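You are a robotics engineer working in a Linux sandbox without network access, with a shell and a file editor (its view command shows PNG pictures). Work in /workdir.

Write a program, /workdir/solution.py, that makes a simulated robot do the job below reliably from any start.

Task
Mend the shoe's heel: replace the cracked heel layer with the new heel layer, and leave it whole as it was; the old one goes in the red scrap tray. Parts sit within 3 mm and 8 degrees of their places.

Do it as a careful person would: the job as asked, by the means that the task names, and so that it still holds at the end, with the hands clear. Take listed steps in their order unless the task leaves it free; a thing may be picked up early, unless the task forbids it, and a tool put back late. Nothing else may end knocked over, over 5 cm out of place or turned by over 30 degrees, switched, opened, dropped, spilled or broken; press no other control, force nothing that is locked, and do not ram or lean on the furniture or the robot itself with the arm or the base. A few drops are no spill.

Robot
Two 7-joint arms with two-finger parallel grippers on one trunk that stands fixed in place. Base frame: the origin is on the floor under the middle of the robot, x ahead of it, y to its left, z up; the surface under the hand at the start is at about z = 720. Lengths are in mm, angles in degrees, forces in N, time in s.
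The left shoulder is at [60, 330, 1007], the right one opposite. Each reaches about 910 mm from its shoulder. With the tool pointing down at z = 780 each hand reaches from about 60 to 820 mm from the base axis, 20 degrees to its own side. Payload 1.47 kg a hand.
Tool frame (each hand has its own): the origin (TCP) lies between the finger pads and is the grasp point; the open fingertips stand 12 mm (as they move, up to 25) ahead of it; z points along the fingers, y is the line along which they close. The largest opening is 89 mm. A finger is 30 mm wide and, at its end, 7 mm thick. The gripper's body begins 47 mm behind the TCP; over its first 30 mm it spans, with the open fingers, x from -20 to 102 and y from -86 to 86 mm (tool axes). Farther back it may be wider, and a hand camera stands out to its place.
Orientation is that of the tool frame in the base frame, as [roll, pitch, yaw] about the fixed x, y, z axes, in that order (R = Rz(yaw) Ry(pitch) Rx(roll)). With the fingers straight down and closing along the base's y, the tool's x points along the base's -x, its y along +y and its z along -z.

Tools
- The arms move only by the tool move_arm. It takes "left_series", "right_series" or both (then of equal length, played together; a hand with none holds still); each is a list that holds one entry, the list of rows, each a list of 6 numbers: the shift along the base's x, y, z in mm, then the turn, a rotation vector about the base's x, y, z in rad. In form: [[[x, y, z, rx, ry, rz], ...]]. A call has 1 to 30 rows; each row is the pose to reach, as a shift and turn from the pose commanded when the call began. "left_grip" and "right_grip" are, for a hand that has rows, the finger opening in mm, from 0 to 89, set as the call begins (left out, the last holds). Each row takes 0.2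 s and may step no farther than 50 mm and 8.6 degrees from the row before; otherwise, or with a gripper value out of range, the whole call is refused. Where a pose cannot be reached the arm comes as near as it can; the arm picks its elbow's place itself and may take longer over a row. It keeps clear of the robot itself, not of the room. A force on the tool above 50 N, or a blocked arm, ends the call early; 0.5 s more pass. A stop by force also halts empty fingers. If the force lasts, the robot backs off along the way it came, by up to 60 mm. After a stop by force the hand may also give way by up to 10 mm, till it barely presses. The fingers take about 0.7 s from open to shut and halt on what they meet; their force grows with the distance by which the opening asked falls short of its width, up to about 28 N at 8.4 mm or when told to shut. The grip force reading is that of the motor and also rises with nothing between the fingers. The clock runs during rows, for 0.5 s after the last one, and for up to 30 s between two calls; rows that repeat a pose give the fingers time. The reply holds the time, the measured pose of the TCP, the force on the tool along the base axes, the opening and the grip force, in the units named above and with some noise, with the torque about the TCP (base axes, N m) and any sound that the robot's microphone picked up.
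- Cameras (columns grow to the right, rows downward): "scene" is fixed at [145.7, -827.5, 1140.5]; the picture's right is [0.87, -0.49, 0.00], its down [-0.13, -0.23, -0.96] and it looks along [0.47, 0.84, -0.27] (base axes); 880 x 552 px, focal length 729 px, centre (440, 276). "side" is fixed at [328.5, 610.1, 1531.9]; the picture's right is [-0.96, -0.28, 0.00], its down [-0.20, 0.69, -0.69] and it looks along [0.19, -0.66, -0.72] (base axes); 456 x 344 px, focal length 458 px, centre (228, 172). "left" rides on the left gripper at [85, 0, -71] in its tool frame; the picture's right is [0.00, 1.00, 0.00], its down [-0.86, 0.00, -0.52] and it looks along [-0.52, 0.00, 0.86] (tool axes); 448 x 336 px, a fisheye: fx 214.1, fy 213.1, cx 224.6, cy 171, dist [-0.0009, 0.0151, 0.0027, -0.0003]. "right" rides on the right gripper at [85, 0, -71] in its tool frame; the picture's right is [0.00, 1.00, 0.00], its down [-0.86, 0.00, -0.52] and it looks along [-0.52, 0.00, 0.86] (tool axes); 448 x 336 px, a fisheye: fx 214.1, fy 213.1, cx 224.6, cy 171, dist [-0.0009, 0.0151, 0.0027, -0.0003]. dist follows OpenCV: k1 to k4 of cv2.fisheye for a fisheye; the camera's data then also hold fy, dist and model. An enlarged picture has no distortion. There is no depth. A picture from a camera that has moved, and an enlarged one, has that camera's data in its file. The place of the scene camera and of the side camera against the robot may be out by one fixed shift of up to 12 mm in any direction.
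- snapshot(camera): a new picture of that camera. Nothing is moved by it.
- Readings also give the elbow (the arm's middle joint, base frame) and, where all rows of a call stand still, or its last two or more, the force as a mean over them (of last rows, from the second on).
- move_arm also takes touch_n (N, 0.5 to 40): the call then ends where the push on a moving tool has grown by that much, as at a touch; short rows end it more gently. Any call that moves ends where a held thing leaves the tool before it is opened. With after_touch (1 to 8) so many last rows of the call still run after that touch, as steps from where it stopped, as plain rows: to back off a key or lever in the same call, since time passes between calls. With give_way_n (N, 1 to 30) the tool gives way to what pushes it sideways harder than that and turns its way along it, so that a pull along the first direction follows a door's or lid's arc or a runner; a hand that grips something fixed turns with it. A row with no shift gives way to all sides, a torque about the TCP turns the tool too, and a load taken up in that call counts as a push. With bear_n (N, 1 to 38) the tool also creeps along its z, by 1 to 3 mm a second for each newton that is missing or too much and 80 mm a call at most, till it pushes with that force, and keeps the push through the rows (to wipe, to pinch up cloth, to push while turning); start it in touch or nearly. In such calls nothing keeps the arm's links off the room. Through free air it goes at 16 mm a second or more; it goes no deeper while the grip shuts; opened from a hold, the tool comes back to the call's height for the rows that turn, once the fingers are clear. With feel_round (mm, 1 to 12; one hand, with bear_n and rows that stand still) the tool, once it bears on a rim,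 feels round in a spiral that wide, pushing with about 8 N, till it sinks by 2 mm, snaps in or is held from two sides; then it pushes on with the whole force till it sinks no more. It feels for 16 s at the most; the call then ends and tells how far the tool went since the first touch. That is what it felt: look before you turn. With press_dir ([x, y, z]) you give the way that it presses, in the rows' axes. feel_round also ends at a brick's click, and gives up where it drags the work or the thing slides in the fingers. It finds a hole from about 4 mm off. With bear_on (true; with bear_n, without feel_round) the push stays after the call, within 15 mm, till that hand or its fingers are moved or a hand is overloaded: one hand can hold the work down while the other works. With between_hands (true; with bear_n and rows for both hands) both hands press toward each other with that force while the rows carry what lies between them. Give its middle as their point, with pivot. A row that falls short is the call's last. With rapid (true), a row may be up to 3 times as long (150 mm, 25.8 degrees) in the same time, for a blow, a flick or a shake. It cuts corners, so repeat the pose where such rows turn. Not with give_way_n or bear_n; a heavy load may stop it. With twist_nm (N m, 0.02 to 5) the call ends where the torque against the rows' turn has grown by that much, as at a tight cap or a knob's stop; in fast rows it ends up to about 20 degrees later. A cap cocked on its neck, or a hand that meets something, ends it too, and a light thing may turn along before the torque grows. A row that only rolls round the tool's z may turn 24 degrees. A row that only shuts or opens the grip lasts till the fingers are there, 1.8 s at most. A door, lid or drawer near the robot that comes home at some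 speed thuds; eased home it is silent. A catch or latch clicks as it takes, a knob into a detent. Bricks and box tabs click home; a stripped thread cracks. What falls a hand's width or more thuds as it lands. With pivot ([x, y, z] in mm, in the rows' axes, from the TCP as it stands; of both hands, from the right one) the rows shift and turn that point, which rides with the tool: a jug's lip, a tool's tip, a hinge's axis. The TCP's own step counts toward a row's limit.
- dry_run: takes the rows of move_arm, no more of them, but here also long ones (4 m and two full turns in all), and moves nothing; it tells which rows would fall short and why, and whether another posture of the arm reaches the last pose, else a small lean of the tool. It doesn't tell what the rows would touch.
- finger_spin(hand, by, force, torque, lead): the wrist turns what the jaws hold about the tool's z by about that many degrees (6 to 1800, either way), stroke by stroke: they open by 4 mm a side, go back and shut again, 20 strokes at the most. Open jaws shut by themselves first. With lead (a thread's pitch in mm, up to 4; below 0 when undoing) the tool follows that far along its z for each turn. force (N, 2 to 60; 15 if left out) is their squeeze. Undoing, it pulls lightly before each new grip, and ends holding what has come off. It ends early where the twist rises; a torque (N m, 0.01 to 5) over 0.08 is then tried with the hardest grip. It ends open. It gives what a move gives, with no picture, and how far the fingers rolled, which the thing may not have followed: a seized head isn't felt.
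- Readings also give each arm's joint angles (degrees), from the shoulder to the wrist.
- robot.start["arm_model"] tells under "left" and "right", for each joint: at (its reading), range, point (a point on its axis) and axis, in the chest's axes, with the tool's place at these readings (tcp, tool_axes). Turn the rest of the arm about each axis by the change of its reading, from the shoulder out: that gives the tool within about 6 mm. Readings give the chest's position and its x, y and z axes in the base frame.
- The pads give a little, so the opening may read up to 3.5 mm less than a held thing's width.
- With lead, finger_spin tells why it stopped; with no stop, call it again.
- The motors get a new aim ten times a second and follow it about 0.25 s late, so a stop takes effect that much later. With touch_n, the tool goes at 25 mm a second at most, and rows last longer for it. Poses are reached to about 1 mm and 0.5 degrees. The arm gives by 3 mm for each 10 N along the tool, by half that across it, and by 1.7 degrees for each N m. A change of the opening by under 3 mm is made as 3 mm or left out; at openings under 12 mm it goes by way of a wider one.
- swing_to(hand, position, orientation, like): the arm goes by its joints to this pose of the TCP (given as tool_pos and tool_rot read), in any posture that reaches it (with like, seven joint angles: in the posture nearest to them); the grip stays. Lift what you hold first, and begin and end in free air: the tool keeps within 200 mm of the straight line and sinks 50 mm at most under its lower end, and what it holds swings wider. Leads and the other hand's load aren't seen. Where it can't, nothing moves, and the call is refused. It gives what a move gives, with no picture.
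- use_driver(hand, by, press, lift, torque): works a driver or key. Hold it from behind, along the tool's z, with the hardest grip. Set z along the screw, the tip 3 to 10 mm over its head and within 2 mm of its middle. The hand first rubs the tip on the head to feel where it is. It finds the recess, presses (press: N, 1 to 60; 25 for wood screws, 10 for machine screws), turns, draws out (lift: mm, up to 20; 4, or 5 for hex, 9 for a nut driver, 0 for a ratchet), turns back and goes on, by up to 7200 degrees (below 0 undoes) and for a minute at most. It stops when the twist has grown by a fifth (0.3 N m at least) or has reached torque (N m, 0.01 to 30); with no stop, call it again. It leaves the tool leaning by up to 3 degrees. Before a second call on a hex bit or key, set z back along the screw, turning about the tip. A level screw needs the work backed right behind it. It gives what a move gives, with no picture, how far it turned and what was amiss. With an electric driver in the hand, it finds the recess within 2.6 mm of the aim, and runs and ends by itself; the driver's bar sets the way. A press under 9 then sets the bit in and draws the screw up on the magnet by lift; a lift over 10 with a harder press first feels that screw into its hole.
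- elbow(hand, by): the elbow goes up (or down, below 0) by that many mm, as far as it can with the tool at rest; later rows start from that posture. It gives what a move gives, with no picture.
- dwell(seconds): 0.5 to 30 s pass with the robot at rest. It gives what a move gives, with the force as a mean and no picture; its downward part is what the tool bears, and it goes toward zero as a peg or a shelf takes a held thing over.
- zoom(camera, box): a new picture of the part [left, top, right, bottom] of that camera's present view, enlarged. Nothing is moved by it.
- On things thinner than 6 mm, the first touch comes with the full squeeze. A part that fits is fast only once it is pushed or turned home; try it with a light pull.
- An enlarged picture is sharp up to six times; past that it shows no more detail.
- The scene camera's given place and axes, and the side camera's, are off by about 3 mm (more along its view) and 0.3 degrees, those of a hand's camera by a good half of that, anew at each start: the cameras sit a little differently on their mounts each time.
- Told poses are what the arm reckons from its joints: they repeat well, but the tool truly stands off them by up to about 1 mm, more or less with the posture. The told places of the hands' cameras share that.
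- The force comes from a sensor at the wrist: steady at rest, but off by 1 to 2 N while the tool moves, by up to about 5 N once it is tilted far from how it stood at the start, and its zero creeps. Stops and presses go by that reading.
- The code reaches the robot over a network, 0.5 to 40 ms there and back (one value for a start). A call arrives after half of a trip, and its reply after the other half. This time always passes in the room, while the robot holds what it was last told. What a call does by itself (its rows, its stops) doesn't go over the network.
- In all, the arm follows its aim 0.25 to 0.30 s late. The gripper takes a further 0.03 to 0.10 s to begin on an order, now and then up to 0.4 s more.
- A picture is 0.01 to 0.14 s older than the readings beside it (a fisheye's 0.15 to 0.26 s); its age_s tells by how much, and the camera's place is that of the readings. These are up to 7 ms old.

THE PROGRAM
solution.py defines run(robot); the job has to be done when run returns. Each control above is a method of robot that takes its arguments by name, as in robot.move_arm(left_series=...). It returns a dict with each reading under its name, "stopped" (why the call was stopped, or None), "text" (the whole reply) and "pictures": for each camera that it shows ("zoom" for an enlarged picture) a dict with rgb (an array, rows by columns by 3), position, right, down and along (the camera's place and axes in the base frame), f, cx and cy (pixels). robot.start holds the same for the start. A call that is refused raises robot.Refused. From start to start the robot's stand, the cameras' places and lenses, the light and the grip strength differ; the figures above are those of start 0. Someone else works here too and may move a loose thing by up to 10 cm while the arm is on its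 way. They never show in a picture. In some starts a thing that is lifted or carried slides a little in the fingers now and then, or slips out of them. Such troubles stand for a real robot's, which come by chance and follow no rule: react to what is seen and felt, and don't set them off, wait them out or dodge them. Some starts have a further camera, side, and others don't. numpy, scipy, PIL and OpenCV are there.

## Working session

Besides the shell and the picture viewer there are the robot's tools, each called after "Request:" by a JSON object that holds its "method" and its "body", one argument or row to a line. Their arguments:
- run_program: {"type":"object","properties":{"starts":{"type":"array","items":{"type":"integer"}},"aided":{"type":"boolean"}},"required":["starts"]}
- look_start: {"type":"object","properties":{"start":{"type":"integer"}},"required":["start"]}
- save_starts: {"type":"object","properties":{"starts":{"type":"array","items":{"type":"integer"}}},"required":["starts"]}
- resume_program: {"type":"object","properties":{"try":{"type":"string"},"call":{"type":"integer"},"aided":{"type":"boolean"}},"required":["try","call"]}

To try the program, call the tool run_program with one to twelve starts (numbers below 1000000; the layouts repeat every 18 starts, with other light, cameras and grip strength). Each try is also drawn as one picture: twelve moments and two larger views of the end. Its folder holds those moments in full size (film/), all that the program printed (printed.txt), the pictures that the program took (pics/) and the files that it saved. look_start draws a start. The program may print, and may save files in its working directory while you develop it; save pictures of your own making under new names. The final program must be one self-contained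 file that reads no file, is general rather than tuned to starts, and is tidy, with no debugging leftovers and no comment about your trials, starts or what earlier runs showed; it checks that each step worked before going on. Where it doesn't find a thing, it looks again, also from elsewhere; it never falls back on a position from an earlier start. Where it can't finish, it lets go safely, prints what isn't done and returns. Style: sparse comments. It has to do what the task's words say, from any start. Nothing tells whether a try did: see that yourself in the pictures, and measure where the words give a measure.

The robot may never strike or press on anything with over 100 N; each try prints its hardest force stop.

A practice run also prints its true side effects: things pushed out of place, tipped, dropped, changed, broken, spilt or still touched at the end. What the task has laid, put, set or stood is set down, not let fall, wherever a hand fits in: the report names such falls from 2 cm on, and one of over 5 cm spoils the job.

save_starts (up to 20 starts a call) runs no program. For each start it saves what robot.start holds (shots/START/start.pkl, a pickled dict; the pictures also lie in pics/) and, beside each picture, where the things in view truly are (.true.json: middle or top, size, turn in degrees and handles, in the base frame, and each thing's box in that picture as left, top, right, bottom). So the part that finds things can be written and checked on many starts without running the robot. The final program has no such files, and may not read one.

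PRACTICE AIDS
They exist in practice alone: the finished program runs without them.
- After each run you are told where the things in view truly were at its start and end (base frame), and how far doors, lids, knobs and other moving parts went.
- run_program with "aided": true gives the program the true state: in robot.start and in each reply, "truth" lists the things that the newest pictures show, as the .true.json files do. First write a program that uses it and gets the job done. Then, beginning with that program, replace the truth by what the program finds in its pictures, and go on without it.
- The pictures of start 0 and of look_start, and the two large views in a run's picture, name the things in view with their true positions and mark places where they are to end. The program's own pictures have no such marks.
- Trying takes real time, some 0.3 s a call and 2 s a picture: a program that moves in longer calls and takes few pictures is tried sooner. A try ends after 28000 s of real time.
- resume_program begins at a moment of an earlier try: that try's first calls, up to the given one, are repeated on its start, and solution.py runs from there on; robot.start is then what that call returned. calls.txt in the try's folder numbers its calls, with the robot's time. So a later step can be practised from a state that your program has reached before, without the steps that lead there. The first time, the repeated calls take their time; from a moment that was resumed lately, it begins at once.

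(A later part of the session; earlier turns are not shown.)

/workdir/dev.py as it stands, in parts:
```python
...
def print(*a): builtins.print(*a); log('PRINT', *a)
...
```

```bash
cd /workdir; grep -n "INJ\|PRINT\|STEP\|^pick_up\|^ease\|bear\|^search\|^choose\|^let_go\|^recover" runs/034_start68/log.txt | cut -c1-260 | tail -50; echo; awk '/STEP 2/{f=1} f' runs/034_start68/log.txt | cut -c1-220 | head -70
```

```text
2:search #1 t0 cap  
4:search #4 t0 new 
6:INJ plan {0: 1.5991257105038428, 2: 3.3035732203773924, 3: 2.5739825617083216}
15:STEP 0
16:choose_grip #24 t32.0 cap [460.1  67.7 869.1] 
17:pick_up #26 t32.0 left cap [ 4.   0.  14.6]
20:ease_off #33 t43.5 left 
22:  bear 1.5 0.3/0.0 0.4/0.0 -2.4/0.0 -7.8/0.0 -12.1/0.0 -0.4/6.3 -> [460.9  62.7 890.3] [ 0.   0.2 -0.4]
25:INJ dropped cap at [363.5 136.5 908.2] -> [403.0, 108.0, 741.0] -85.0 12
26:PRINT Setback: injected drop.
27:recover #44 t55.1
28:STEP 0
29:search #46 t58.4 cap  
34:choose_grip #51 t61.0 cap [404.5 106.1 742.5] 
35:PRINT Setback: the heel cap lies where no hand can take it.
36:recover #51 t61.0
39:STEP 0
40:search #60 t88.0 cap  
45:choose_grip #64 t90.5 cap [402.8 109.  744.2] 
46:pick_up #66 t90.5 left cap [ -0.  -10.2  19.5]
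59:let_go #83 t134.4 left
61:STEP 1
62:choose_grip #91 t145.7 old [460.3  67.1 859.1] 
63:pick_up #93 t145.7 right old [ 4.   0.  15.6]
66:ease_off #100 t158.6 right 
67:  bear 1.5 0.1/0.0 0.1/0.0 -0.3/1.7 -0.4/3.0 -0.5/4.8 -> [459.   64.7 879.4] [-0.3  0.2 -0.5]
72:let_go #113 t182.8 right
77:STEP 1
78:STEP 2
79:choose_grip #120 t193.2 new [440.  199.  742.4] 
80:pick_up #123 t196.2 left new [ 4.   0.  15.6]
89:INJ dropped new at [458.8  50.7 950.7] -> [598.0, 131.0, 749.0] -30.0 90
90:PRINT Setback: injected drop.
91:recover #137 t218.3
92:STEP 2
93:search #139 t221.5 new  
226:choose_grip #217 t284.8 new [465.2  67.6 846.5] 
228:pick_up #220 t284.8 left new [ 0.   0.  15.6]
237:ease_off #227 t298.5 left 
238:  bear 1.5 0.1/0.0 2.3/0.0 -3.1/0.2 -6.5/0.4 -9.4/0.5 -16.0/0.5 -17.8/0.8 -18.6/1.4 -20.0/2.3 -22.1/2.7 -22.5/4.4 -22.4/5.4 -23.7/6.2 -23.8/7.7 -24.1/8.9 -> [458.8  63.7 871.9] [-1.7  5.8 -8. ]
239:  bear -1.5 -8.0/0.0 -9.1/-0.2 -7.9/-0.6 -7.5/-1.4 -6.1/-2.2 -5.7/-2.7 -4.0/-3.3 -2.7/-4.7 -3.1/-5.5 -0.7/-5.5 -> [459.   68.9 866.4] [-1.8  4.7 -0.7]
240:let_go #251 t325.3 left
241:PRINT Setback: it did not come off.
242:recover #253 t329.2
243:STEP 2
244:search #255 t332.2 new  
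529:PRINT Stopped: the new layer was not found. Not done: fit the new layer; press the cap home.

STEP 2
choose_grip #120 t193.2 new [440.  199.  742.4] 
pick_up #123 t196.2 left new [ 4.   0.  15.6]
  fit new #126 ag 0.94 [439.9 201.  746.3] yaw -81.9 tilt 0.0 ERR [-0.1  0.   0.3] 0.1 truetilt 0 gap [5.6 4.1 0.3 2.1] 0.1s
  fit new #129 ag 0.86 [440.3 200.8 746.4] yaw -81.8 tilt 0.0 ERR [ 0.3 -0.2  0.4] 0.2 truetilt 0 gap [5.3 4.1 0.9 1.5] 0.2s
  fit new #129 ag 0.90 [440.4 200.5 745.9] yaw -81.8 tilt 0.7 ERR [ 0.4 -0.5 -0.1] 0.2 truetilt 0 gap [5.3 4.1 0.9 1.5] 0.1s
  fit new #129 ag 0.89 [440.4 200.5 745.9] yaw -81.7 tilt 0.8 ERR [ 0.4 -0.5 -0.1] 0.3 truetilt 0 gap [5.3 4.1 0.9 1.5] 0.4s
  fit new #129 ag 0.89 [440.4 200.5 745.9] yaw -81.8 tilt 0.7 ERR [ 0.4 -0.5 -0.1] 0.2 truetilt 0 gap [5.3 4.1 0.9 1.5] 0.1s
fit_on #132 t213.4 left
  fit new #133 ag 0.85 [440.6 201.1 809.7] yaw -82.5 tilt 0.7 ERR [ 0.6  0.1 -0.3] -0.5 truetilt 0 gap [5.2 4.2 1.3 1.5] 0.1s
   #135 t216.9 l [458.8  50.7 950.7] F [0.  0.1 0.2] w 64.3 0.0 ['heard: thud'] 
INJ dropped new at [458.8  50.7 950.7] -> [598.0, 131.0, 749.0] -30.0 90
PRINT Setback: injected drop.
recover #137 t218.3
STEP 2
search #139 t221.5 new  
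  fit new #144 ag 0.41 [453.9  12.3 878.2] yaw -179.9 tilt 0.0 ERR [-144.1 -118.7  124.2] -149.9 truetilt 90 gap [5.8 4.5 0.6 1.3] 0.1s
  fit new #144 ag 0.42 [454.1   8.9 876.7] yaw -179.2 tilt 4.8 ERR [-143.9 -122.1  122.7] -149.2 truetilt 90 gap [5.7 4.4 0.6 1.3] 0.1s
  fit new #144 ag 0.47 [455.5  12.9 869.4] yaw 178.2 tilt 25.5 ERR [-142.5 -118.1  115.4] -151.8 truetilt 90 gap [5.7 4.4 0.6 1.3] 0.3s
  fit new #144 ag 0.48 [455.7  12.6 868.4] yaw 178.6 tilt 29.4 ERR [-142.3 -118.4  114.4] -151.4 truetilt 90 gap [5.7 4.4 0.6 1.3] 0.1s
  fit new #145 ag 0.57 [460.2  67.7 849.4] yaw -90.2 tilt 0.0 ERR [-137.8  -63.3   95.4] -60.2 truetilt 90 gap [6.1 5.3 2.  0.4] 0.1s
  fit new #145 ag 0.59 [459.8  67.7 849.8] yaw -89.4 tilt 1.9 ERR [-138.2  -63.3   95.8] -59.4 truetilt 90 gap [6.2 5.3 2.1 0.4] 0.1s
  fit new #145 ag 0.54 [460.6  65.7 848.5] yaw -90.9 tilt 18.4 ERR [-137.4  -65.3   94.5] -60.9 truetilt 90 gap [6.2 5.3 2.1 0.4] 0.3s
  fit new #145 ag 0.57 [462.7  64.9 845. ] yaw -90.5 tilt 3.3 ERR [-135.3  -66.1   91. ] -60.5 truetilt 90 gap [6.2 5.3 2.1 0.4] 0.1s
  fit new #146 ag 0.39 [456.6  -3.2 859.8] yaw -179.6 tilt 0.0 ERR [-141.4 -134.2  105.8] -149.6 truetilt 90 gap [5.7 4.4 0.6 1.3] 0.1s
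  fit new #146 ag 0.40 [456.4  -4.5 860.9] yaw -179.7 tilt 4.4 ERR [-141.6 -135.5  106.9] -149.7 truetilt 90 gap [5.8 4.5 0.7 1.2] 0.1s
  fit new #146 ag 0.43 [457.2   1.6 857.6] yaw 178.7 tilt 19.8 ERR [-140.8 -129.4  103.6] -151.3 truetilt 90 gap [5.7 4.4 0.6 1.3] 0.3s
  fit new #146 ag 0.42 [456.   -6.8 862.6] yaw -179.3 tilt 12.1 ERR [-142.  -137.8  108.6] -149.3 truetilt 90 gap [5.7 4.4 0.7 1.2] 0.1s
  fit new #147 ag 0.65 [460.3  67.6 849.4] yaw -90.2 tilt 0.0 ERR [-137.7  -63.4   95.4] -60.2 truetilt 90 gap [6.2 5.4 2.1 0.4] 0.1s
  fit new #147 ag 0.67 [460.1  67.6 849.6] yaw -89.8 tilt 1.2 ERR [-137.9  -63.4   95.6] -59.8 truetilt 90 gap [6.2 5.3 2.1 0.4] 0.1s
  fit new #147 ag 0.63 [462.8  64.8 844.6] yaw -90.4 tilt 2.6 ERR [-135.2  -66.2   90.6] -60.4 truetilt 90 gap [6.2 5.3 2.1 0.4] 0.4s
  fit new #147 ag 0.67 [460.1  67.6 849.5] yaw -89.9 tilt 1.0 ERR [-137.9  -63.4   95.5] -59.9 truetilt 90 gap [6.2 5.3 2.1 0.4] 0.1s
  fit new #151 ag 0.37 [462.6   5.6 876.3] yaw -90.0 tilt 0.0 ERR [-135.4 -125.4  122.3] -60.0 truetilt 90 gap [5.6 4.5 1.  1.1] 0.1s
  fit new #151 ag 0.38 [462.7   7.2 876.6] yaw -92.6 tilt 6.3 ERR [-135.3 -123.8  122.6] -62.6 truetilt 90 gap [5.6 4.5 1.  1. ] 0.1s
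  fit new #151 ag 0.44 [456.9   4.5 863.8] yaw -84.3 tilt 48.8 ERR [-141.1 -126.5  109.8] -54.3 truetilt 90 gap [5.7 4.5 1.  1. ] 0.3s
  fit new #151 ag 0.44 [456.5   6.3 866.5] yaw -83.7 tilt 51.0 ERR [-141.5 -124.7  112.5] -53.7 truetilt 90 gap [5.7 4.6 1.  1. ] 0.1s
  fit new #152 ag 0.76 [460.   67.9 849.1] yaw -89.9 tilt 0.0 ERR [-138.   -63.1   95.1] -59.9 truetilt 90 gap [5.7 4.8 1.7 0.6] 0.1s
  fit new #152 ag 0.77 [460.   68.  848.9] yaw -89.9 tilt 1.3 ERR [-138.   -63.    94.9] -59.9 truetilt 90 gap [5.7 4.8 1.7 0.6] 0.1s
  fit new #152 ag 0.76 [460.   68.  848.8] yaw -90.0 tilt 1.8 ERR [-138.   -63.    94.8] -60.0 truetilt 90 gap [5.7 4.8 1.7 0.6] 0.3s
  fit new #152 ag 0.78 [459.9  68.  848.8] yaw -89.8 tilt 2.0 ERR [-138.1  -63.    94.8] -59.8 truetilt 90 gap [5.7 4.8 1.7 0.6] 0.1s
  fit new #153 ag 0.74 [460.   67.8 849.5] yaw -89.9 tilt 0.0 ERR [-138.   -63.2   95.5] -59.9 truetilt 90 gap [5.6 4.6 1.4 0.7] 0.1s
  fit new #153 ag 0.75 [460.   67.8 849.6] yaw -89.8 tilt 0.5 ERR [-138.   -63.2   95.6] -59.8 truetilt 90 gap [5.6 4.6 1.5 0.7] 0.1s
  fit new #153 ag 0.75 [459.9  67.8 849.9] yaw -89.7 tilt 1.5 ERR [-138.1  -63.2   95.9] -59.7 truetilt 90 gap [5.7 4.6 1.5 0.7] 0.3s
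  fit new #153 ag 0.75 [459.9  67.8 849.8] yaw -89.6 tilt 1.5 ERR [-138.1  -63.2   95.8] -59.6 truetilt 90 gap [5.6 4.6 1.5 0.7] 0.1s
  fit new #154 ag 0.32 [460.1  -3.2 863.5] yaw 175.8 tilt 0.0 ERR [-137.9 -134.2  109.5] -154.2 truetilt 90 gap [5.7 4.5 0.8 1.2] 0.1s
  fit new #154 ag 0.34 [460.5  -0.7 863.1] yaw 176.5 tilt 7.2 ERR [-137.5 -131.7  109.1] -153.5 truetilt 90 gap [5.7 4.4 0.7 1.2] 0.1s
  fit new #154 ag 0.41 [460.4  -9.8 874. ] yaw 171.4 tilt 33.2 ERR [-137.6 -140.8  120. ] -158.6 truetilt 90 gap [5.7 4.5 0.8 1.1] 0.3s
  fit new #154 ag 0.45 [460.4 -10.6 878.3] yaw 171.2 tilt 39.3 ERR [-137.6 -141.6  124.3] -158.8 truetilt 90 gap [5.7 4.5 0.8 1.1] 0.1s
  fit new #158 ag 0.67 [459.7  67.8 850.3] yaw -89.9 tilt 0.0 ERR [-138.3  -63.2   96.3] -59.9 truetilt 90 gap [5.  3.9 1.5 1.4] 0.1s
  fit new #158 ag 0.70 [459.9  67.8 850.3] yaw -90.4 tilt 1.2 ERR [-138.1  -63.2   96.3] -60.4 truetilt 90 gap [4.9 3.9 1.5 1.4] 0.1s
  fit new #158 ag 0.63 [453.9  64.1 842.5] yaw -89.0 tilt 1.9 ERR [-144.1  -66.9   88.5] -59.0 truetilt 90 gap [4.9 3.9 1.5 1.5] 0.3s
  fit new #158 ag 0.70 [459.9  67.8 850.1] yaw -90.4 tilt 1.3 ERR [-138.1  -63.2   96.1] -60.4 truetilt 90 gap [5.  3.9 1.5 1.4] 0.1s
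  fit new #159 ag 0.56 [466.   72.7 860.6] yaw -89.8 tilt 0.0 ERR [-132.   -58.3  106.6] -59.8 truetilt 90 gap [5.  3.9 1.3 1.5] 0.1s
  fit new #159 ag 0.68 [460.1  67.8 850.4] yaw -90.3 tilt 1.1 ERR [-137.9  -63.2   96.4] -60.3 truetilt 90 gap [5.  3.9 1.3 1.5] 0.1s
  fit new #159 ag 0.60 [465.3  70.7 857. ] yaw -91.7 tilt 4.6 ERR [-132.7  -60.3  103. ] -61.7 truetilt 90 gap [5.1 3.9 1.2 1.4] 0.3s
  fit new #159 ag 0.69 [460.1  67.6 850.2] yaw -90.4 tilt 1.6 ERR [-137.9  -63.4   96.2] -60.4 truetilt 90 gap [5.  3.8 1.3 1.5] 0.1s
  fit new #160 ag 0.33 [463.9   8.  850.6] yaw -4.8 tilt 0.0 ERR [-134.1 -123.    96.6] 25.2 truetilt 90 gap [5.7 4.5 1.  1.1] 0.1s
  fit new #160 ag 0.42 [463.5   6.7 848.8] yaw -3.8 tilt 6.8 ERR [-134.5 -124.3   94.8] 26.2 truetilt 90 gap [5.6 4.4 0.9 1.1] 0.1s
  fit new #160 ag 0.42 [464.3   9.6 853.8] yaw 2.0 tilt 23.2 ERR [-133.7 -121.4   99.8] 32.0 truetilt 90 gap [5.6 4.5 1.  1. ] 0.3s
  fit new #160 ag 0.42 [463.4   6.6 849. ] yaw -2.3 tilt 12.4 ERR [-134.6 -124.4   95. ] 27.7 truetilt 90 gap [5.6 4.4 0.9 1.1] 0.1s
  fit new #161 ag 0.32 [458.6   1.2 835. ] yaw 90.2 tilt 0.0 ERR [-139.4 -129.8   81. ] 120.2 truetilt 90 gap [5.8 4.6 1.2 0.9] 0.1s
  fit new #161 ag 0.42 [458.7   0.8 834.6] yaw 86.0 tilt 9.5 ERR [-139.3 -130.2   80.6] 116.0 truetilt 90 gap [5.7 4.6 1.1 0.9] 0.1s
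  fit new #161 ag 0.51 [459.5   3.3 839. ] yaw 88.8 tilt 19.5 ERR [-138.5 -127.7   85. ] 118.8 truetilt 90 gap [5.7 4.6 1.2 0.9] 0.3s
  fit new #161 ag 0.51 [459.8   3.4 839.9] yaw 88.9 tilt 16.1 ERR [-138.2 -127.6   85.9] 118.9 truetilt 90 gap [5.7 4.6 1.2 0.9] 0.1s
  fit new #168 ag 0.40 [456.   -4.9 857.9] yaw -89.8 tilt 0.0 ERR [-142.  -135.9  103.9] -59.8 truetilt 90 gap [5.9 4.6 0.8 1.1] 0.1s
  fit new #168 ag 0.44 [458.1  -7.8 857.5] yaw -93.7 tilt 5.1 ERR [-139.9 -138.8  103.5] -63.7 truetilt 90 gap [5.9 4.6 0.8 1.1] 0.1s
  fit new #168 ag 0.47 [456.8 -10.2 864. ] yaw -91.6 tilt 19.6 ERR [-141.2 -141.2  110. ] -61.6 truetilt 90 gap [5.9 4.6 0.8 1.1] 0.4s
  fit new #168 ag 0.45 [458.  -11.2 857.2] yaw -93.6 tilt 9.3 ERR [-140.  -142.2  103.2] -63.6 truetilt 90 gap [5.9 4.6 0.8 1.1] 0.1s
  fit new #169 ag 0.43 [454.2  31.4 886.5] yaw -179.9 tilt 0.0 ERR [-143.8  -99.6  132.5] -149.9 truetilt 90 gap [5.9 4.6 0.8 1.1] 0.1s
  fit new #169 ag 0.49 [454.2  34.2 887. ] yaw -179.0 tilt 4.0 ERR [-143.8  -96.8  133. ] -149.0 truetilt 90 gap [5.9 4.7 0.8 1.1] 0.1s
```

View /workdir/runs/034_start68/film.png

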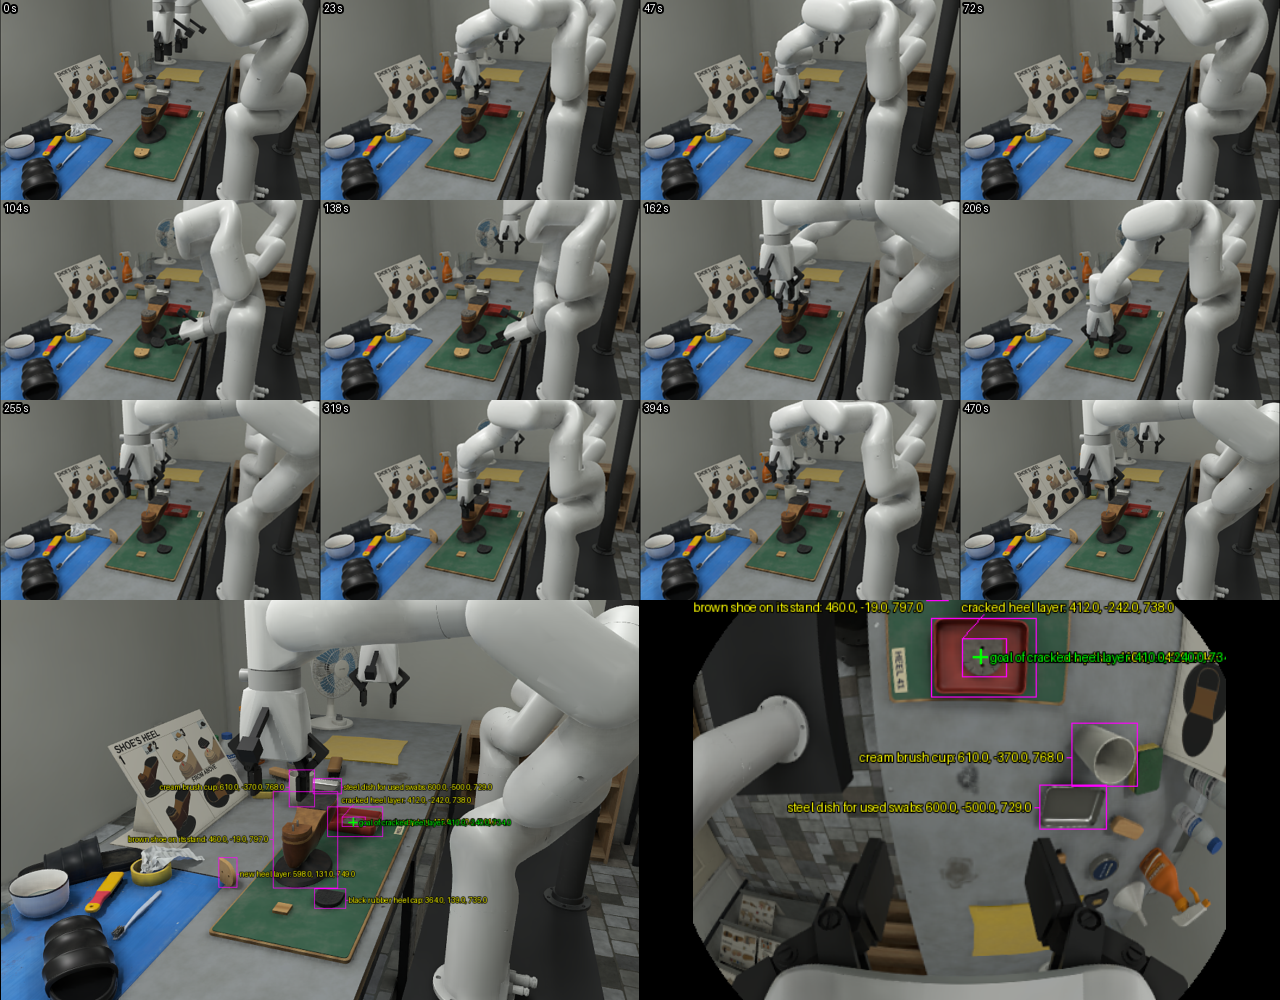

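```bash
cd /workdir; grep -v "^  fit" runs/034_start71/log.txt | cut -c1-230 | sed -n 1,140p
```

```text
survey #0 t0
search #1 t0 cap  
search #4 t0 new 
INJ plan {0: 2.319109464095945, 2: 1.214636459455209, 3: 3.1592729217139497}
  offset [-0.86 -0.46 -1.12]
  offset [-1.05 -0.39 -1.03]
  offset [ 0.06  1.2  -2.04]
  offset [ 0.37  0.79 -1.86]
touch_cap #19 t23.8 left
   #22 t31.3 l [459.4  67.2 893.2] F [ 0.  -0.1  0.5] w 0.0 21.5 [] stopped in row 12 (left hand): the force on the tool changed by as much as 
  touch z 868.2
STEP 0
choose_grip #24 t34.2 cap [459.6  68.  868.2] 
pick_up #26 t34.2 left cap [ 4.   0.  14.6]
ease_off #33 t46.0 left 
   #39 t53.0 l [460.6  62.8 890. ] F [ 0.3  0.  -0.2] w 58.1 27.4 ['heard: pop'] 
  bear 1.5 -0.1/0.0 0.0/0.0 -2.6/0.1 -5.4/0.1 -10.4/0.1 -13.3/0.1 -0.3/7.2 -> [460.6  62.8 890. ] [ 0.1  0.  -0.3]
set_aside #40 t54.3 left
set_down #43 t57.0 left [365.  139.  739.2]
   #47 t67.1 l [365.4 133.9 753.9] F [0.  0.3 0.5] w 58.1 27.7 [] stopped in row 9 (left hand): the force on the tool changed by as much as w
let_go #47 t67.1 left
STEP 1
choose_grip #56 t77.9 old [459.9  67.3 858.2] 
pick_up #58 t77.9 right old [ 4.   0.  15.6]
ease_off #65 t91.3 right 
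  bear 1.5 0.5/0.0 0.7/0.0 -0.2/1.0 -0.3/3.0 -0.5/4.0 -> [460.7  62.6 877.9] [ 0.  -0.3 -0.5]
scrap #70 t97.5 right
set_down #74 t105.9 right [ 412.  -245.   742.2]
   #78 t115.8 r [ 413.8 -240.3  757.8] F [-0.3  0.3  0.7] w 58.1 27.8 [] stopped in row 8 (right hand): the force on the tool changed by as much as 
let_go #78 t115.8 right
STEP 1
   dry right hand would fall short: row 26 (row 26: joint 2, 7 at its end (1 is at the shoulder); short by 1.0 mm and 31.0 degrees; another posture of the ar
   dry right hand would fall short: row 26 (row 26: joint 2, 7 at its end (1 is at the shoulder); short by 1.0 mm and 30.0 degrees; another posture of the ar
   dry right hand would fall short: row 26 (row 26: joint 7 at its end (1 is at the shoulder); short by 1.0 mm and 51.0 degrees; another posture of the arm r
STEP 2
choose_grip #101 t139.3 new [441.3 201.4 743.3] 
pick_up #104 t143.2 left new [ 4.   0.  15.6]
INJ dropped new at [440.1 197.  824.8] -> [440.0, 200.0, 741.0] -82.0 0
PRINT Setback: injected drop.
recover #116 t162.9
STEP 2
search #118 t166.1 new  
choose_grip #123 t169.2 new [439.4 199.6 744.1] 
pick_up #125 t169.2 left new [ 4.   0.  15.6]
fit_on #134 t188.0 left
   #141 t199.1 l [460.   63.1 873.9] F [0.5 0.6 0.5] w 58.1 27.9 [] stopped in row 16 (left hand): the force on the tool changed by as much as 
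  bear -1.2 0.7/0.0 0.7/0.0 2.9/0.0 4.9/-0.1 6.6/-0.1 9.8/-0.1 11.7/-0.2 -> [460.2  62.8 873.9] [0.1 0.1 1.2]
let_go #148 t207.2 left
STEP 3
choose_grip #151 t210.6 cap [365.2 138.4 739.2] 
pick_up #153 t210.6 left cap [ 4.   0.  14.6]
fit_on #162 t228.5 left
   #165 t232.0 l [459.5  48.6 957.8] F [0.6 0.5 0.2] w 63.7 0.0 ['heard: thud'] 
INJ dropped cap at [459.5  48.7 957.8] -> [419.0, 114.0, 741.0] -116.0 167
PRINT Setback: injected drop.
recover #167 t233.3
STEP 3
search #169 t236.9 cap  
choose_grip #174 t239.4 cap [418.2 113.1 729.2] 
pick_up #176 t239.4 left cap [ -0.   10.2 -27.2]
PRINT Setback: the arm fell short.
recover #178 t246.1
  unwind left [-13. -53.  35. 168. -99. -21. 118.] -> [  81.  -40.  -45.  121.  -27.   89. -137.] [ 400.8  231.4 1073.8]
STEP 3
choose_grip #184 t265.2 cap [418.2 113.1 729.2] 
pick_up #187 t266.6 left cap [ -0.   10.2 -27.2]
PRINT Setback: the arm fell short.
recover #189 t272.2
  unwind left [ 30. -56.  -8. 181. -73.  13.  75.] -> [  81.  -40.  -45.  121.  -28.   89. -136.] [ 400.3  231.4 1073.6]
STEP 3
choose_grip #195 t289.7 cap [418.2 113.1 729.2] 
pick_up #198 t291.2 left cap [ -0.   10.2 -27.2]
PRINT Setback: the arm fell short.
recover #200 t296.6
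  unwind left [ 31. -56.  -9. 180. -75.  13.  76.] -> [  81.  -40.  -46.  121.  -27.   89. -136.] [ 400.8  231.1 1073.4]
STEP 3
choose_grip #206 t313.9 cap [418.2 113.1 729.2] 
pick_up #209 t315.4 left cap [ -0.   10.2 -27.2]
PRINT Setback: the arm fell short.
recover #211 t320.9
  unwind left [ 28. -56.  -6. 181. -72.  11.  74.] -> [  82.  -40.  -46.  121.  -28.   90. -136.] [ 401.3  231.7 1073.5]
STEP 3
choose_grip #217 t338.4 cap [418.2 113.1 729.2] 
pick_up #220 t339.9 left cap [ -0.   10.2 -27.2]
PRINT Setback: the arm fell short.
recover #222 t345.3
  unwind left [ 30. -56.  -7. 181. -72.  12.  74.] -> [  81.  -40.  -45.  121.  -28.   89. -136.] [ 400.9  231.3 1073.5]
STEP 3
choose_grip #228 t362.6 cap [418.2 113.1 729.2] 
pick_up #231 t364.1 left cap [ -0.   10.2 -27.2]
PRINT Setback: the arm fell short.
recover #237 t381.1
  unwind left [ 142.  -10. -114.  168. -175.   53.  176.] -> [  82.  -40.  -46.  121.  -28.   90. -136.] [ 400.7  231.3 1073.5]
STEP 3
choose_grip #243 t400.8 cap [420.  113.6 732.4] 
   dry left hand would fall short: row 27 (row 27: joint 5 at its end (1 is at the shoulder); short by 34.0 mm and 1.0 degrees; another posture of the arm re
pick_up #247 t402.2 right cap [ -0.   10.2 -29.5]
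set_aside #261 t431.0 right
hand_over #261 t431.0 right
meet #261 t431.0 right left
PRINT Setback: the arm fell short.
recover #263 t436.9
  unwind right [ 36. -24.  17. 140. -14.  38. -13.] -> [  81.  -23.  -47.  115.  -17.   82. -142.] [ 430.3 -171.9 1070.5]
set_aside #269 t448.8 right
hand_over #269 t448.8 right
meet #269 t448.8 right left
   #275 t459.8 r [ 448.7  -30.7 1110.5] F [0.5 0.5 0. ] w 53.7 26.6 [] stopped in row 1 (right hand): the arm was blocked (hand on something outsi
unload #275 t459.8 right
   dry right hand would fall short: row 6, 7, 8, 16, 17, 18, 19, 20, 21, 22, 23 (row 6: joint 1, 7 at its end (1 is at the shoulder); short by 46.0 mm and 0.
   dry right hand would fall short: row 6, 7, 8, 17, 18, 19, 20, 21, 22, 23, 24 (row 6: joint 1, 7 at its end (1 is at the shoulder); short by 46.0 mm and 0.
   #284 t480.8 r [369.5 162.8 783.1] F [ 0.9 -0.5  0. ] w 53.7 26.0 [] stopped in row 13 (right hand): the force on the tool changed by as much as
let_go #284 t480.8 right
STEP 3
search #286 t484.1 cap  
choose_grip #291 t490.9 cap [374.9 132.1 729.2] 
   dry left hand would fall short: row 12, 13, 14, 15, 16, 19, 20 (row 12: the arm would meet the robot's body; short by 1.0 mm and 74.0 degrees; another pos
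pick_up #294 t490.9 left cap [ -0.    0.  -24.6]
set_aside #304 t513.8 left
hand_over #304 t513.8 left
meet #304 t513.8 left right
   dry left hand would fall short: row 17, 18 (row 17: joint 7 at its end (1 is at the shoulder); short by 3.0 mm and 59.0 degrees; another posture of the ar
   dry left hand would fall short: row 17, 18 (row 17: joint 7 at its end (1 is at the shoulder); short by 3.0 mm and 59.0 degrees; another posture of the ar
let_go #321 t545.4 left
  unwind left [ 121.  -79.  -99.  112. -159.  -39.  -19.] -> [  81.  -40.  -45.  121.  -27.   90. -136.] [ 400.   231.6 1073.3]
  unwind right [ 40.   7. -50. 137.  86. 100.  38.] -> [  80.  -24.  -47.  115.  -17.   82. -141.] [ 430.1 -171.5 1070.3]
set_down #335 t579.4 right [373.  147.  739.2]
   #339 t589.2 r [372.4 149.7 755.6] F [0.9 0.3 0.2] w 55.9 27.7 [] stopped in row 8 (right hand): the force on the tool changed by as much as 
let_go #339 t589.2 right
STEP 3
choose_grip #342 t592.8 cap [373.  146.1 739.2] 
pick_up #345 t598.6 left cap [ 4.   0.  14.6]
PRINT Setback: it is not where it was.
recover #351 t610.7
STEP 3
search #353 t615.0 cap  
choose_grip #358 t618.5 cap [374.  169.6 739.2] 
pick_up #360 t618.5 left cap [ 4.   0.  14.6]
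fit_on #369 t637.0 left
   #376 t646.6 l [457.4  62.6 886.2] F [0.2 1.4 0. ] w 58.1 27.4 [] stopped in row 7 (left hand): the force on the tool changed by as much as w
  bear -1.2 -0.2/0.0 0.0/0.3 2.4/0.3 3.8/0.1 1.5/-2.6 4.1/-2.7 6.2/-2.8 8.2/-2.8 9.1/-2.8 10.9/-2.8 -> [457.6  62.4 883.6] [0.3 2.4 1.5]
```

```bash
cd /workdir; sed -n 222,236p runs/034_start68/log.txt | cut -c1-200; sed -n 29,46p runs/034_start68/log.txt | cut -c1-200; grep -h "INJ dropped" runs/*/log.txt | awk '{print $NF}' | sort -n | uniq -c
```

```text
  fit new #217 ag 0.66 [460.4  67.9 849.1] yaw -90.2 tilt 0.0 ERR [-137.6  -63.1   95.1] -60.2 truetilt 90 gap [5.3 4.3 1.6 1.1] 0.1s
  fit new #217 ag 0.74 [465.2  67.6 846.3] yaw -91.4 tilt 6.7 ERR [-132.8  -63.4   92.3] -61.4 truetilt 90 gap [5.2 4.3 1.7 1.1] 0.1s
  fit new #217 ag 0.74 [465.   67.7 846.7] yaw -91.5 tilt 6.9 ERR [-133.   -63.3   92.7] -61.5 truetilt 90 gap [5.2 4.3 1.7 1.1] 0.3s
  fit new #217 ag 0.74 [465.2  67.6 846.5] yaw -91.4 tilt 6.8 ERR [-132.8  -63.4   92.5] -61.4 truetilt 90 gap [5.2 4.3 1.7 1.1] 0.1s
choose_grip #217 t284.8 new [465.2  67.6 846.5] 
   dry left hand would fall short: row 12, 13, 14, 15, 16, 17 (row 12: joint 7 at its end (1 is at the shoulder); short by 2.0 mm and 79.0 degrees; another p
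pick_up #220 t284.8 left new [ 0.   0.  15.6]
  fit new #222 ag 0.58 [463.8  66.9 851.8] yaw -90.9 tilt 6.8 ERR [-134.2  -64.1   97.8] -60.9 truetilt 90 gap [5.2 4.4 1.8 1.1] 0.1s
  fit new #222 ag 0.76 [459.2  66.3 849.8] yaw -90.0 tilt 1.5 ERR [-138.8  -64.7   95.8] -60.0 truetilt 90 gap [5.  4.1 1.8 1.3] 0.1s
  fit new #222 ag 0.71 [463.6  66.1 850.5] yaw -91.7 tilt 9.7 ERR [-134.4  -64.9   96.5] -61.7 truetilt 90 gap [5.1 4.2 1.7 1.3] 0.3s
  fit new #222 ag 0.76 [459.2  66.2 849.7] yaw -90.1 tilt 1.6 ERR [-138.8  -64.8   95.7] -60.1 truetilt 90 gap [5.  4.1 1.8 1.3] 0.1s
  fit new #225 ag 0.71 [458.8  66.  849.9] yaw -89.6 tilt 0.0 ERR [-139.2  -65.    95.9] -59.6 truetilt 90 gap [5.9 5.3 2.4 1. ] 0.1s
  fit new #225 ag 0.75 [459.2  66.  849.6] yaw -90.0 tilt 1.4 ERR [-138.8  -65.    95.6] -60.0 truetilt 90 gap [6.  5.3 2.5 1. ] 0.1s
  fit new #225 ag 0.75 [459.2  66.  849.6] yaw -90.0 tilt 1.4 ERR [-138.8  -65.    95.6] -60.0 truetilt 90 gap [6.  5.3 2.5 1. ] 0.3s
  fit new #225 ag 0.75 [459.2  66.  849.6] yaw -90.0 tilt 1.4 ERR [-138.8  -65.    95.6] -60.0 truetilt 90 gap [6.  5.3 2.5 1. ] 0.1s
search #46 t58.4 cap  
  fit cap #51 ag 0.61 [405.5 106.2 742. ] yaw -86.6 tilt 0.0 ERR [ 2.5 -1.8 -4. ] -1.6 truetilt 12 gap [0.8 1.8 5.7 6.5] 0.1s
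  fit cap #51 ag 0.78 [405.9 104.6 738.5] yaw -84.0 tilt 5.6 ERR [ 2.9 -3.4 -7.5] 1.0 truetilt 12 gap [0.7 1.8 5.7 6.4] 0.1s
  fit cap #51 ag 0.76 [402.5 108.3 741.3] yaw -80.9 tilt 21.9 ERR [-0.5  0.3 -4.7] 4.1 truetilt 12 gap [0.8 1.8 5.7 6.5] 0.3s
  fit cap #51 ag 0.78 [405.8 104.6 738.5] yaw -83.8 tilt 6.1 ERR [ 2.8 -3.4 -7.5] 1.2 truetilt 12 gap [0.7 1.8 5.6 6.4] 0.1s
choose_grip #51 t61.0 cap [404.5 106.1 742.5] 
PRINT Setback: the heel cap lies where no hand can take it.
recover #51 t61.0
  unwind left [ 12. -36.  21. 138.  13.  76. 116.] -> [  62.  -26.  -23.  112.   -9.   92. -139.] [ 361.6  149.1 1132.4]
  unwind right [ 31. -34. -23. 125. -13.  87. -78.] -> [  60.  -23.  -21.  115.   -8.   87. -140.] [ 368.1 -131.3 1105.6]
STEP 0
search #60 t88.0 cap  
  fit cap #64 ag 0.55 [404.  108.1 745.7] yaw -86.8 tilt 0.0 ERR [ 1.   0.1 -0.3] -1.8 truetilt 12 gap [0.7 1.9 5.7 6.5] 0.1s
  fit cap #64 ag 0.82 [402.3 109.3 745.3] yaw -84.0 tilt 9.6 ERR [-0.7  1.3 -0.7] 1.0 truetilt 12 gap [0.6 1.9 5.7 6.5] 0.1s
  fit cap #64 ag 0.85 [403.  108.8 743.7] yaw -84.4 tilt 10.7 ERR [ 0.   0.8 -2.3] 0.6 truetilt 12 gap [0.6 1.9 5.7 6.5] 0.3s
  fit cap #64 ag 0.85 [403.1 108.8 743.6] yaw -84.4 tilt 10.8 ERR [ 0.1  0.8 -2.4] 0.6 truetilt 12 gap [0.6 1.9 5.7 6.5] 0.1s
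choose_grip #64 t90.5 cap [402.8 109.  744.2] 
pick_up #66 t90.5 left cap [ -0.  -10.2  19.5]
     64 0
      1 8
      2 11
      1 12
      1 28
      1 41
      1 44
      1 51
      2 90
      1 160
      2 161
      1 165
      1 166
      2 167
      1 173
      8 180
```

```bash
cd /workdir; ls runs/034_start71; grep -n "^27[0-7]\b" runs/034_start71/calls.txt | cut -c1-400; grep -rh "blocked" runs/*/log.txt | cut -c1-200 | head; grep -c "fell short" runs/0[23]*/log.txt | grep -v ":0"
```

```text
calls.txt
data.pkl
film
film.png
log.txt
pics
printed.txt
solution.py
270:270 450.1 s move_arm
271:271 450.2 s dry_run
272:272 450.2 s dry_run
273:273 454.8 s move_arm
274:274 458.1 s move_arm
275:275 459.8 s move_arm
276:276 460.3 s dry_run
277:277 460.3 s dry_run
   #275 t459.8 r [ 448.7  -30.7 1110.5] F [0.5 0.5 0. ] w 53.7 26.6 [] stopped in row 1 (right hand): the arm was blocked (hand on something outsi
runs/029_start38/log.txt:1
runs/029_start43/log.txt:2
runs/030_start50/log.txt:11
runs/034_start71/log.txt:7
```

```bash
cd /workdir; cat x_res.py | head -30; cat > solution.py <<'EOF'
def run(robot):
    print(robot.start["text"][:1500])
    robot.snapshot(camera="scene")
    robot.snapshot(camera="right")
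EOF
```

```text
(no output)
```

Request:
{"method": "resume_program", "body": {
  "try": "runs/034_start71",
  "call": 275,
  "aided": true
}}

```text
start 71: the program ran to its end; ended at 460 s after 2 calls; force stops 0; side effects: heel top is still touched; heel shoe is still touched; picture: runs/035_start71/film.png
truly, at the start (base frame, mm): new heel layer middle [440.0, 201.0, 741.0], turned -82.0 degrees; black rubber heel cap middle [460.0, 68.0, 864.0], turned -90.0 degrees; cracked heel layer middle [460.0, 68.0, 854.0], turned -90.0 degrees; heel scrap top [410.0, -240.0, 734.0], turned -90.0 degrees; brown shoe on its stand middle [460.0, -20.0, 797.0], turned -90.0 degrees; red scrap tray middle [410.0, -240.0, 744.0], turned -90.0 degrees; green work board middle [410.0, 0.0, 728.0], turned -90.0 degrees; cream brush cup middle [610.0, -370.0, 768.0], turned -90.0 degrees
truly, at the end (base frame, mm): new heel layer middle [458.0, 67.0, 854.0], turned -89.0 degrees; black rubber heel cap middle [448.0, -8.0, 1128.0], turned 1.0 degrees; cracked heel layer middle [414.0, -245.0, 738.0], turned 90.0 degrees; heel scrap top [410.0, -240.0, 734.0], turned -90.0 degrees; brown shoe on its stand middle [460.0, -20.0, 797.0], turned -89.0 degrees; green work board middle [410.0, 0.0, 728.0], turned -90.0 degrees; red scrap tray middle [410.0, -240.0, 744.0], turned -90.0 degrees
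time: 459.8
left_tool_pos: [379.8, 339.9, 1055.0]
left_tool_rot: [179.9, 0.1, 90.0]
left_ft_force: [0.7, 0.6, 0.3]
left_wrist_torque: [-0.09, 0.08, -0.01]
left_grip_width: 67.5
left_grip_force: 0.2
left_joint angles: [9.9, -31.7, -8.9, 131.2, -4.7, 80.2, 93.1]
left_elbow: [-46.9, 356.9, 1283.1]
right_tool_pos: [448.6, -30.6, 1110.4]
right_tool_rot: [2.9, -30.1, -89.8]
right_ft_force: [0.5, 0.5, 0.0]
right_wrist_torque: [0.01, -0.06, 0.05]
right_grip_width: 53.7
right_grip_force: 26.8
right_joint angles: [132.3, -77.4, -107.1, 125.8, 80.6, 82.5, -166.3]
right_elbow: [292.1, -510.0, 1056.0]
right joints allow a turn about the tool's z of: [340.0, -10.0]
the right wrist leant on something, up to 55 N
chest position: [-0.0, -0.1, 1007.0]
chest axes: [[1.0, 0.0001, 0.0001], [-0.0001, 1.0, 0.0001], [-0.0001, -0.0001, 1.0]]
hardest press of base, trunk or arm so far: 53 N
stops so far: 1
stopped in row 1 (right hand): the arm was blocked (hand on something outside); the commanded pose is now the measured one
```

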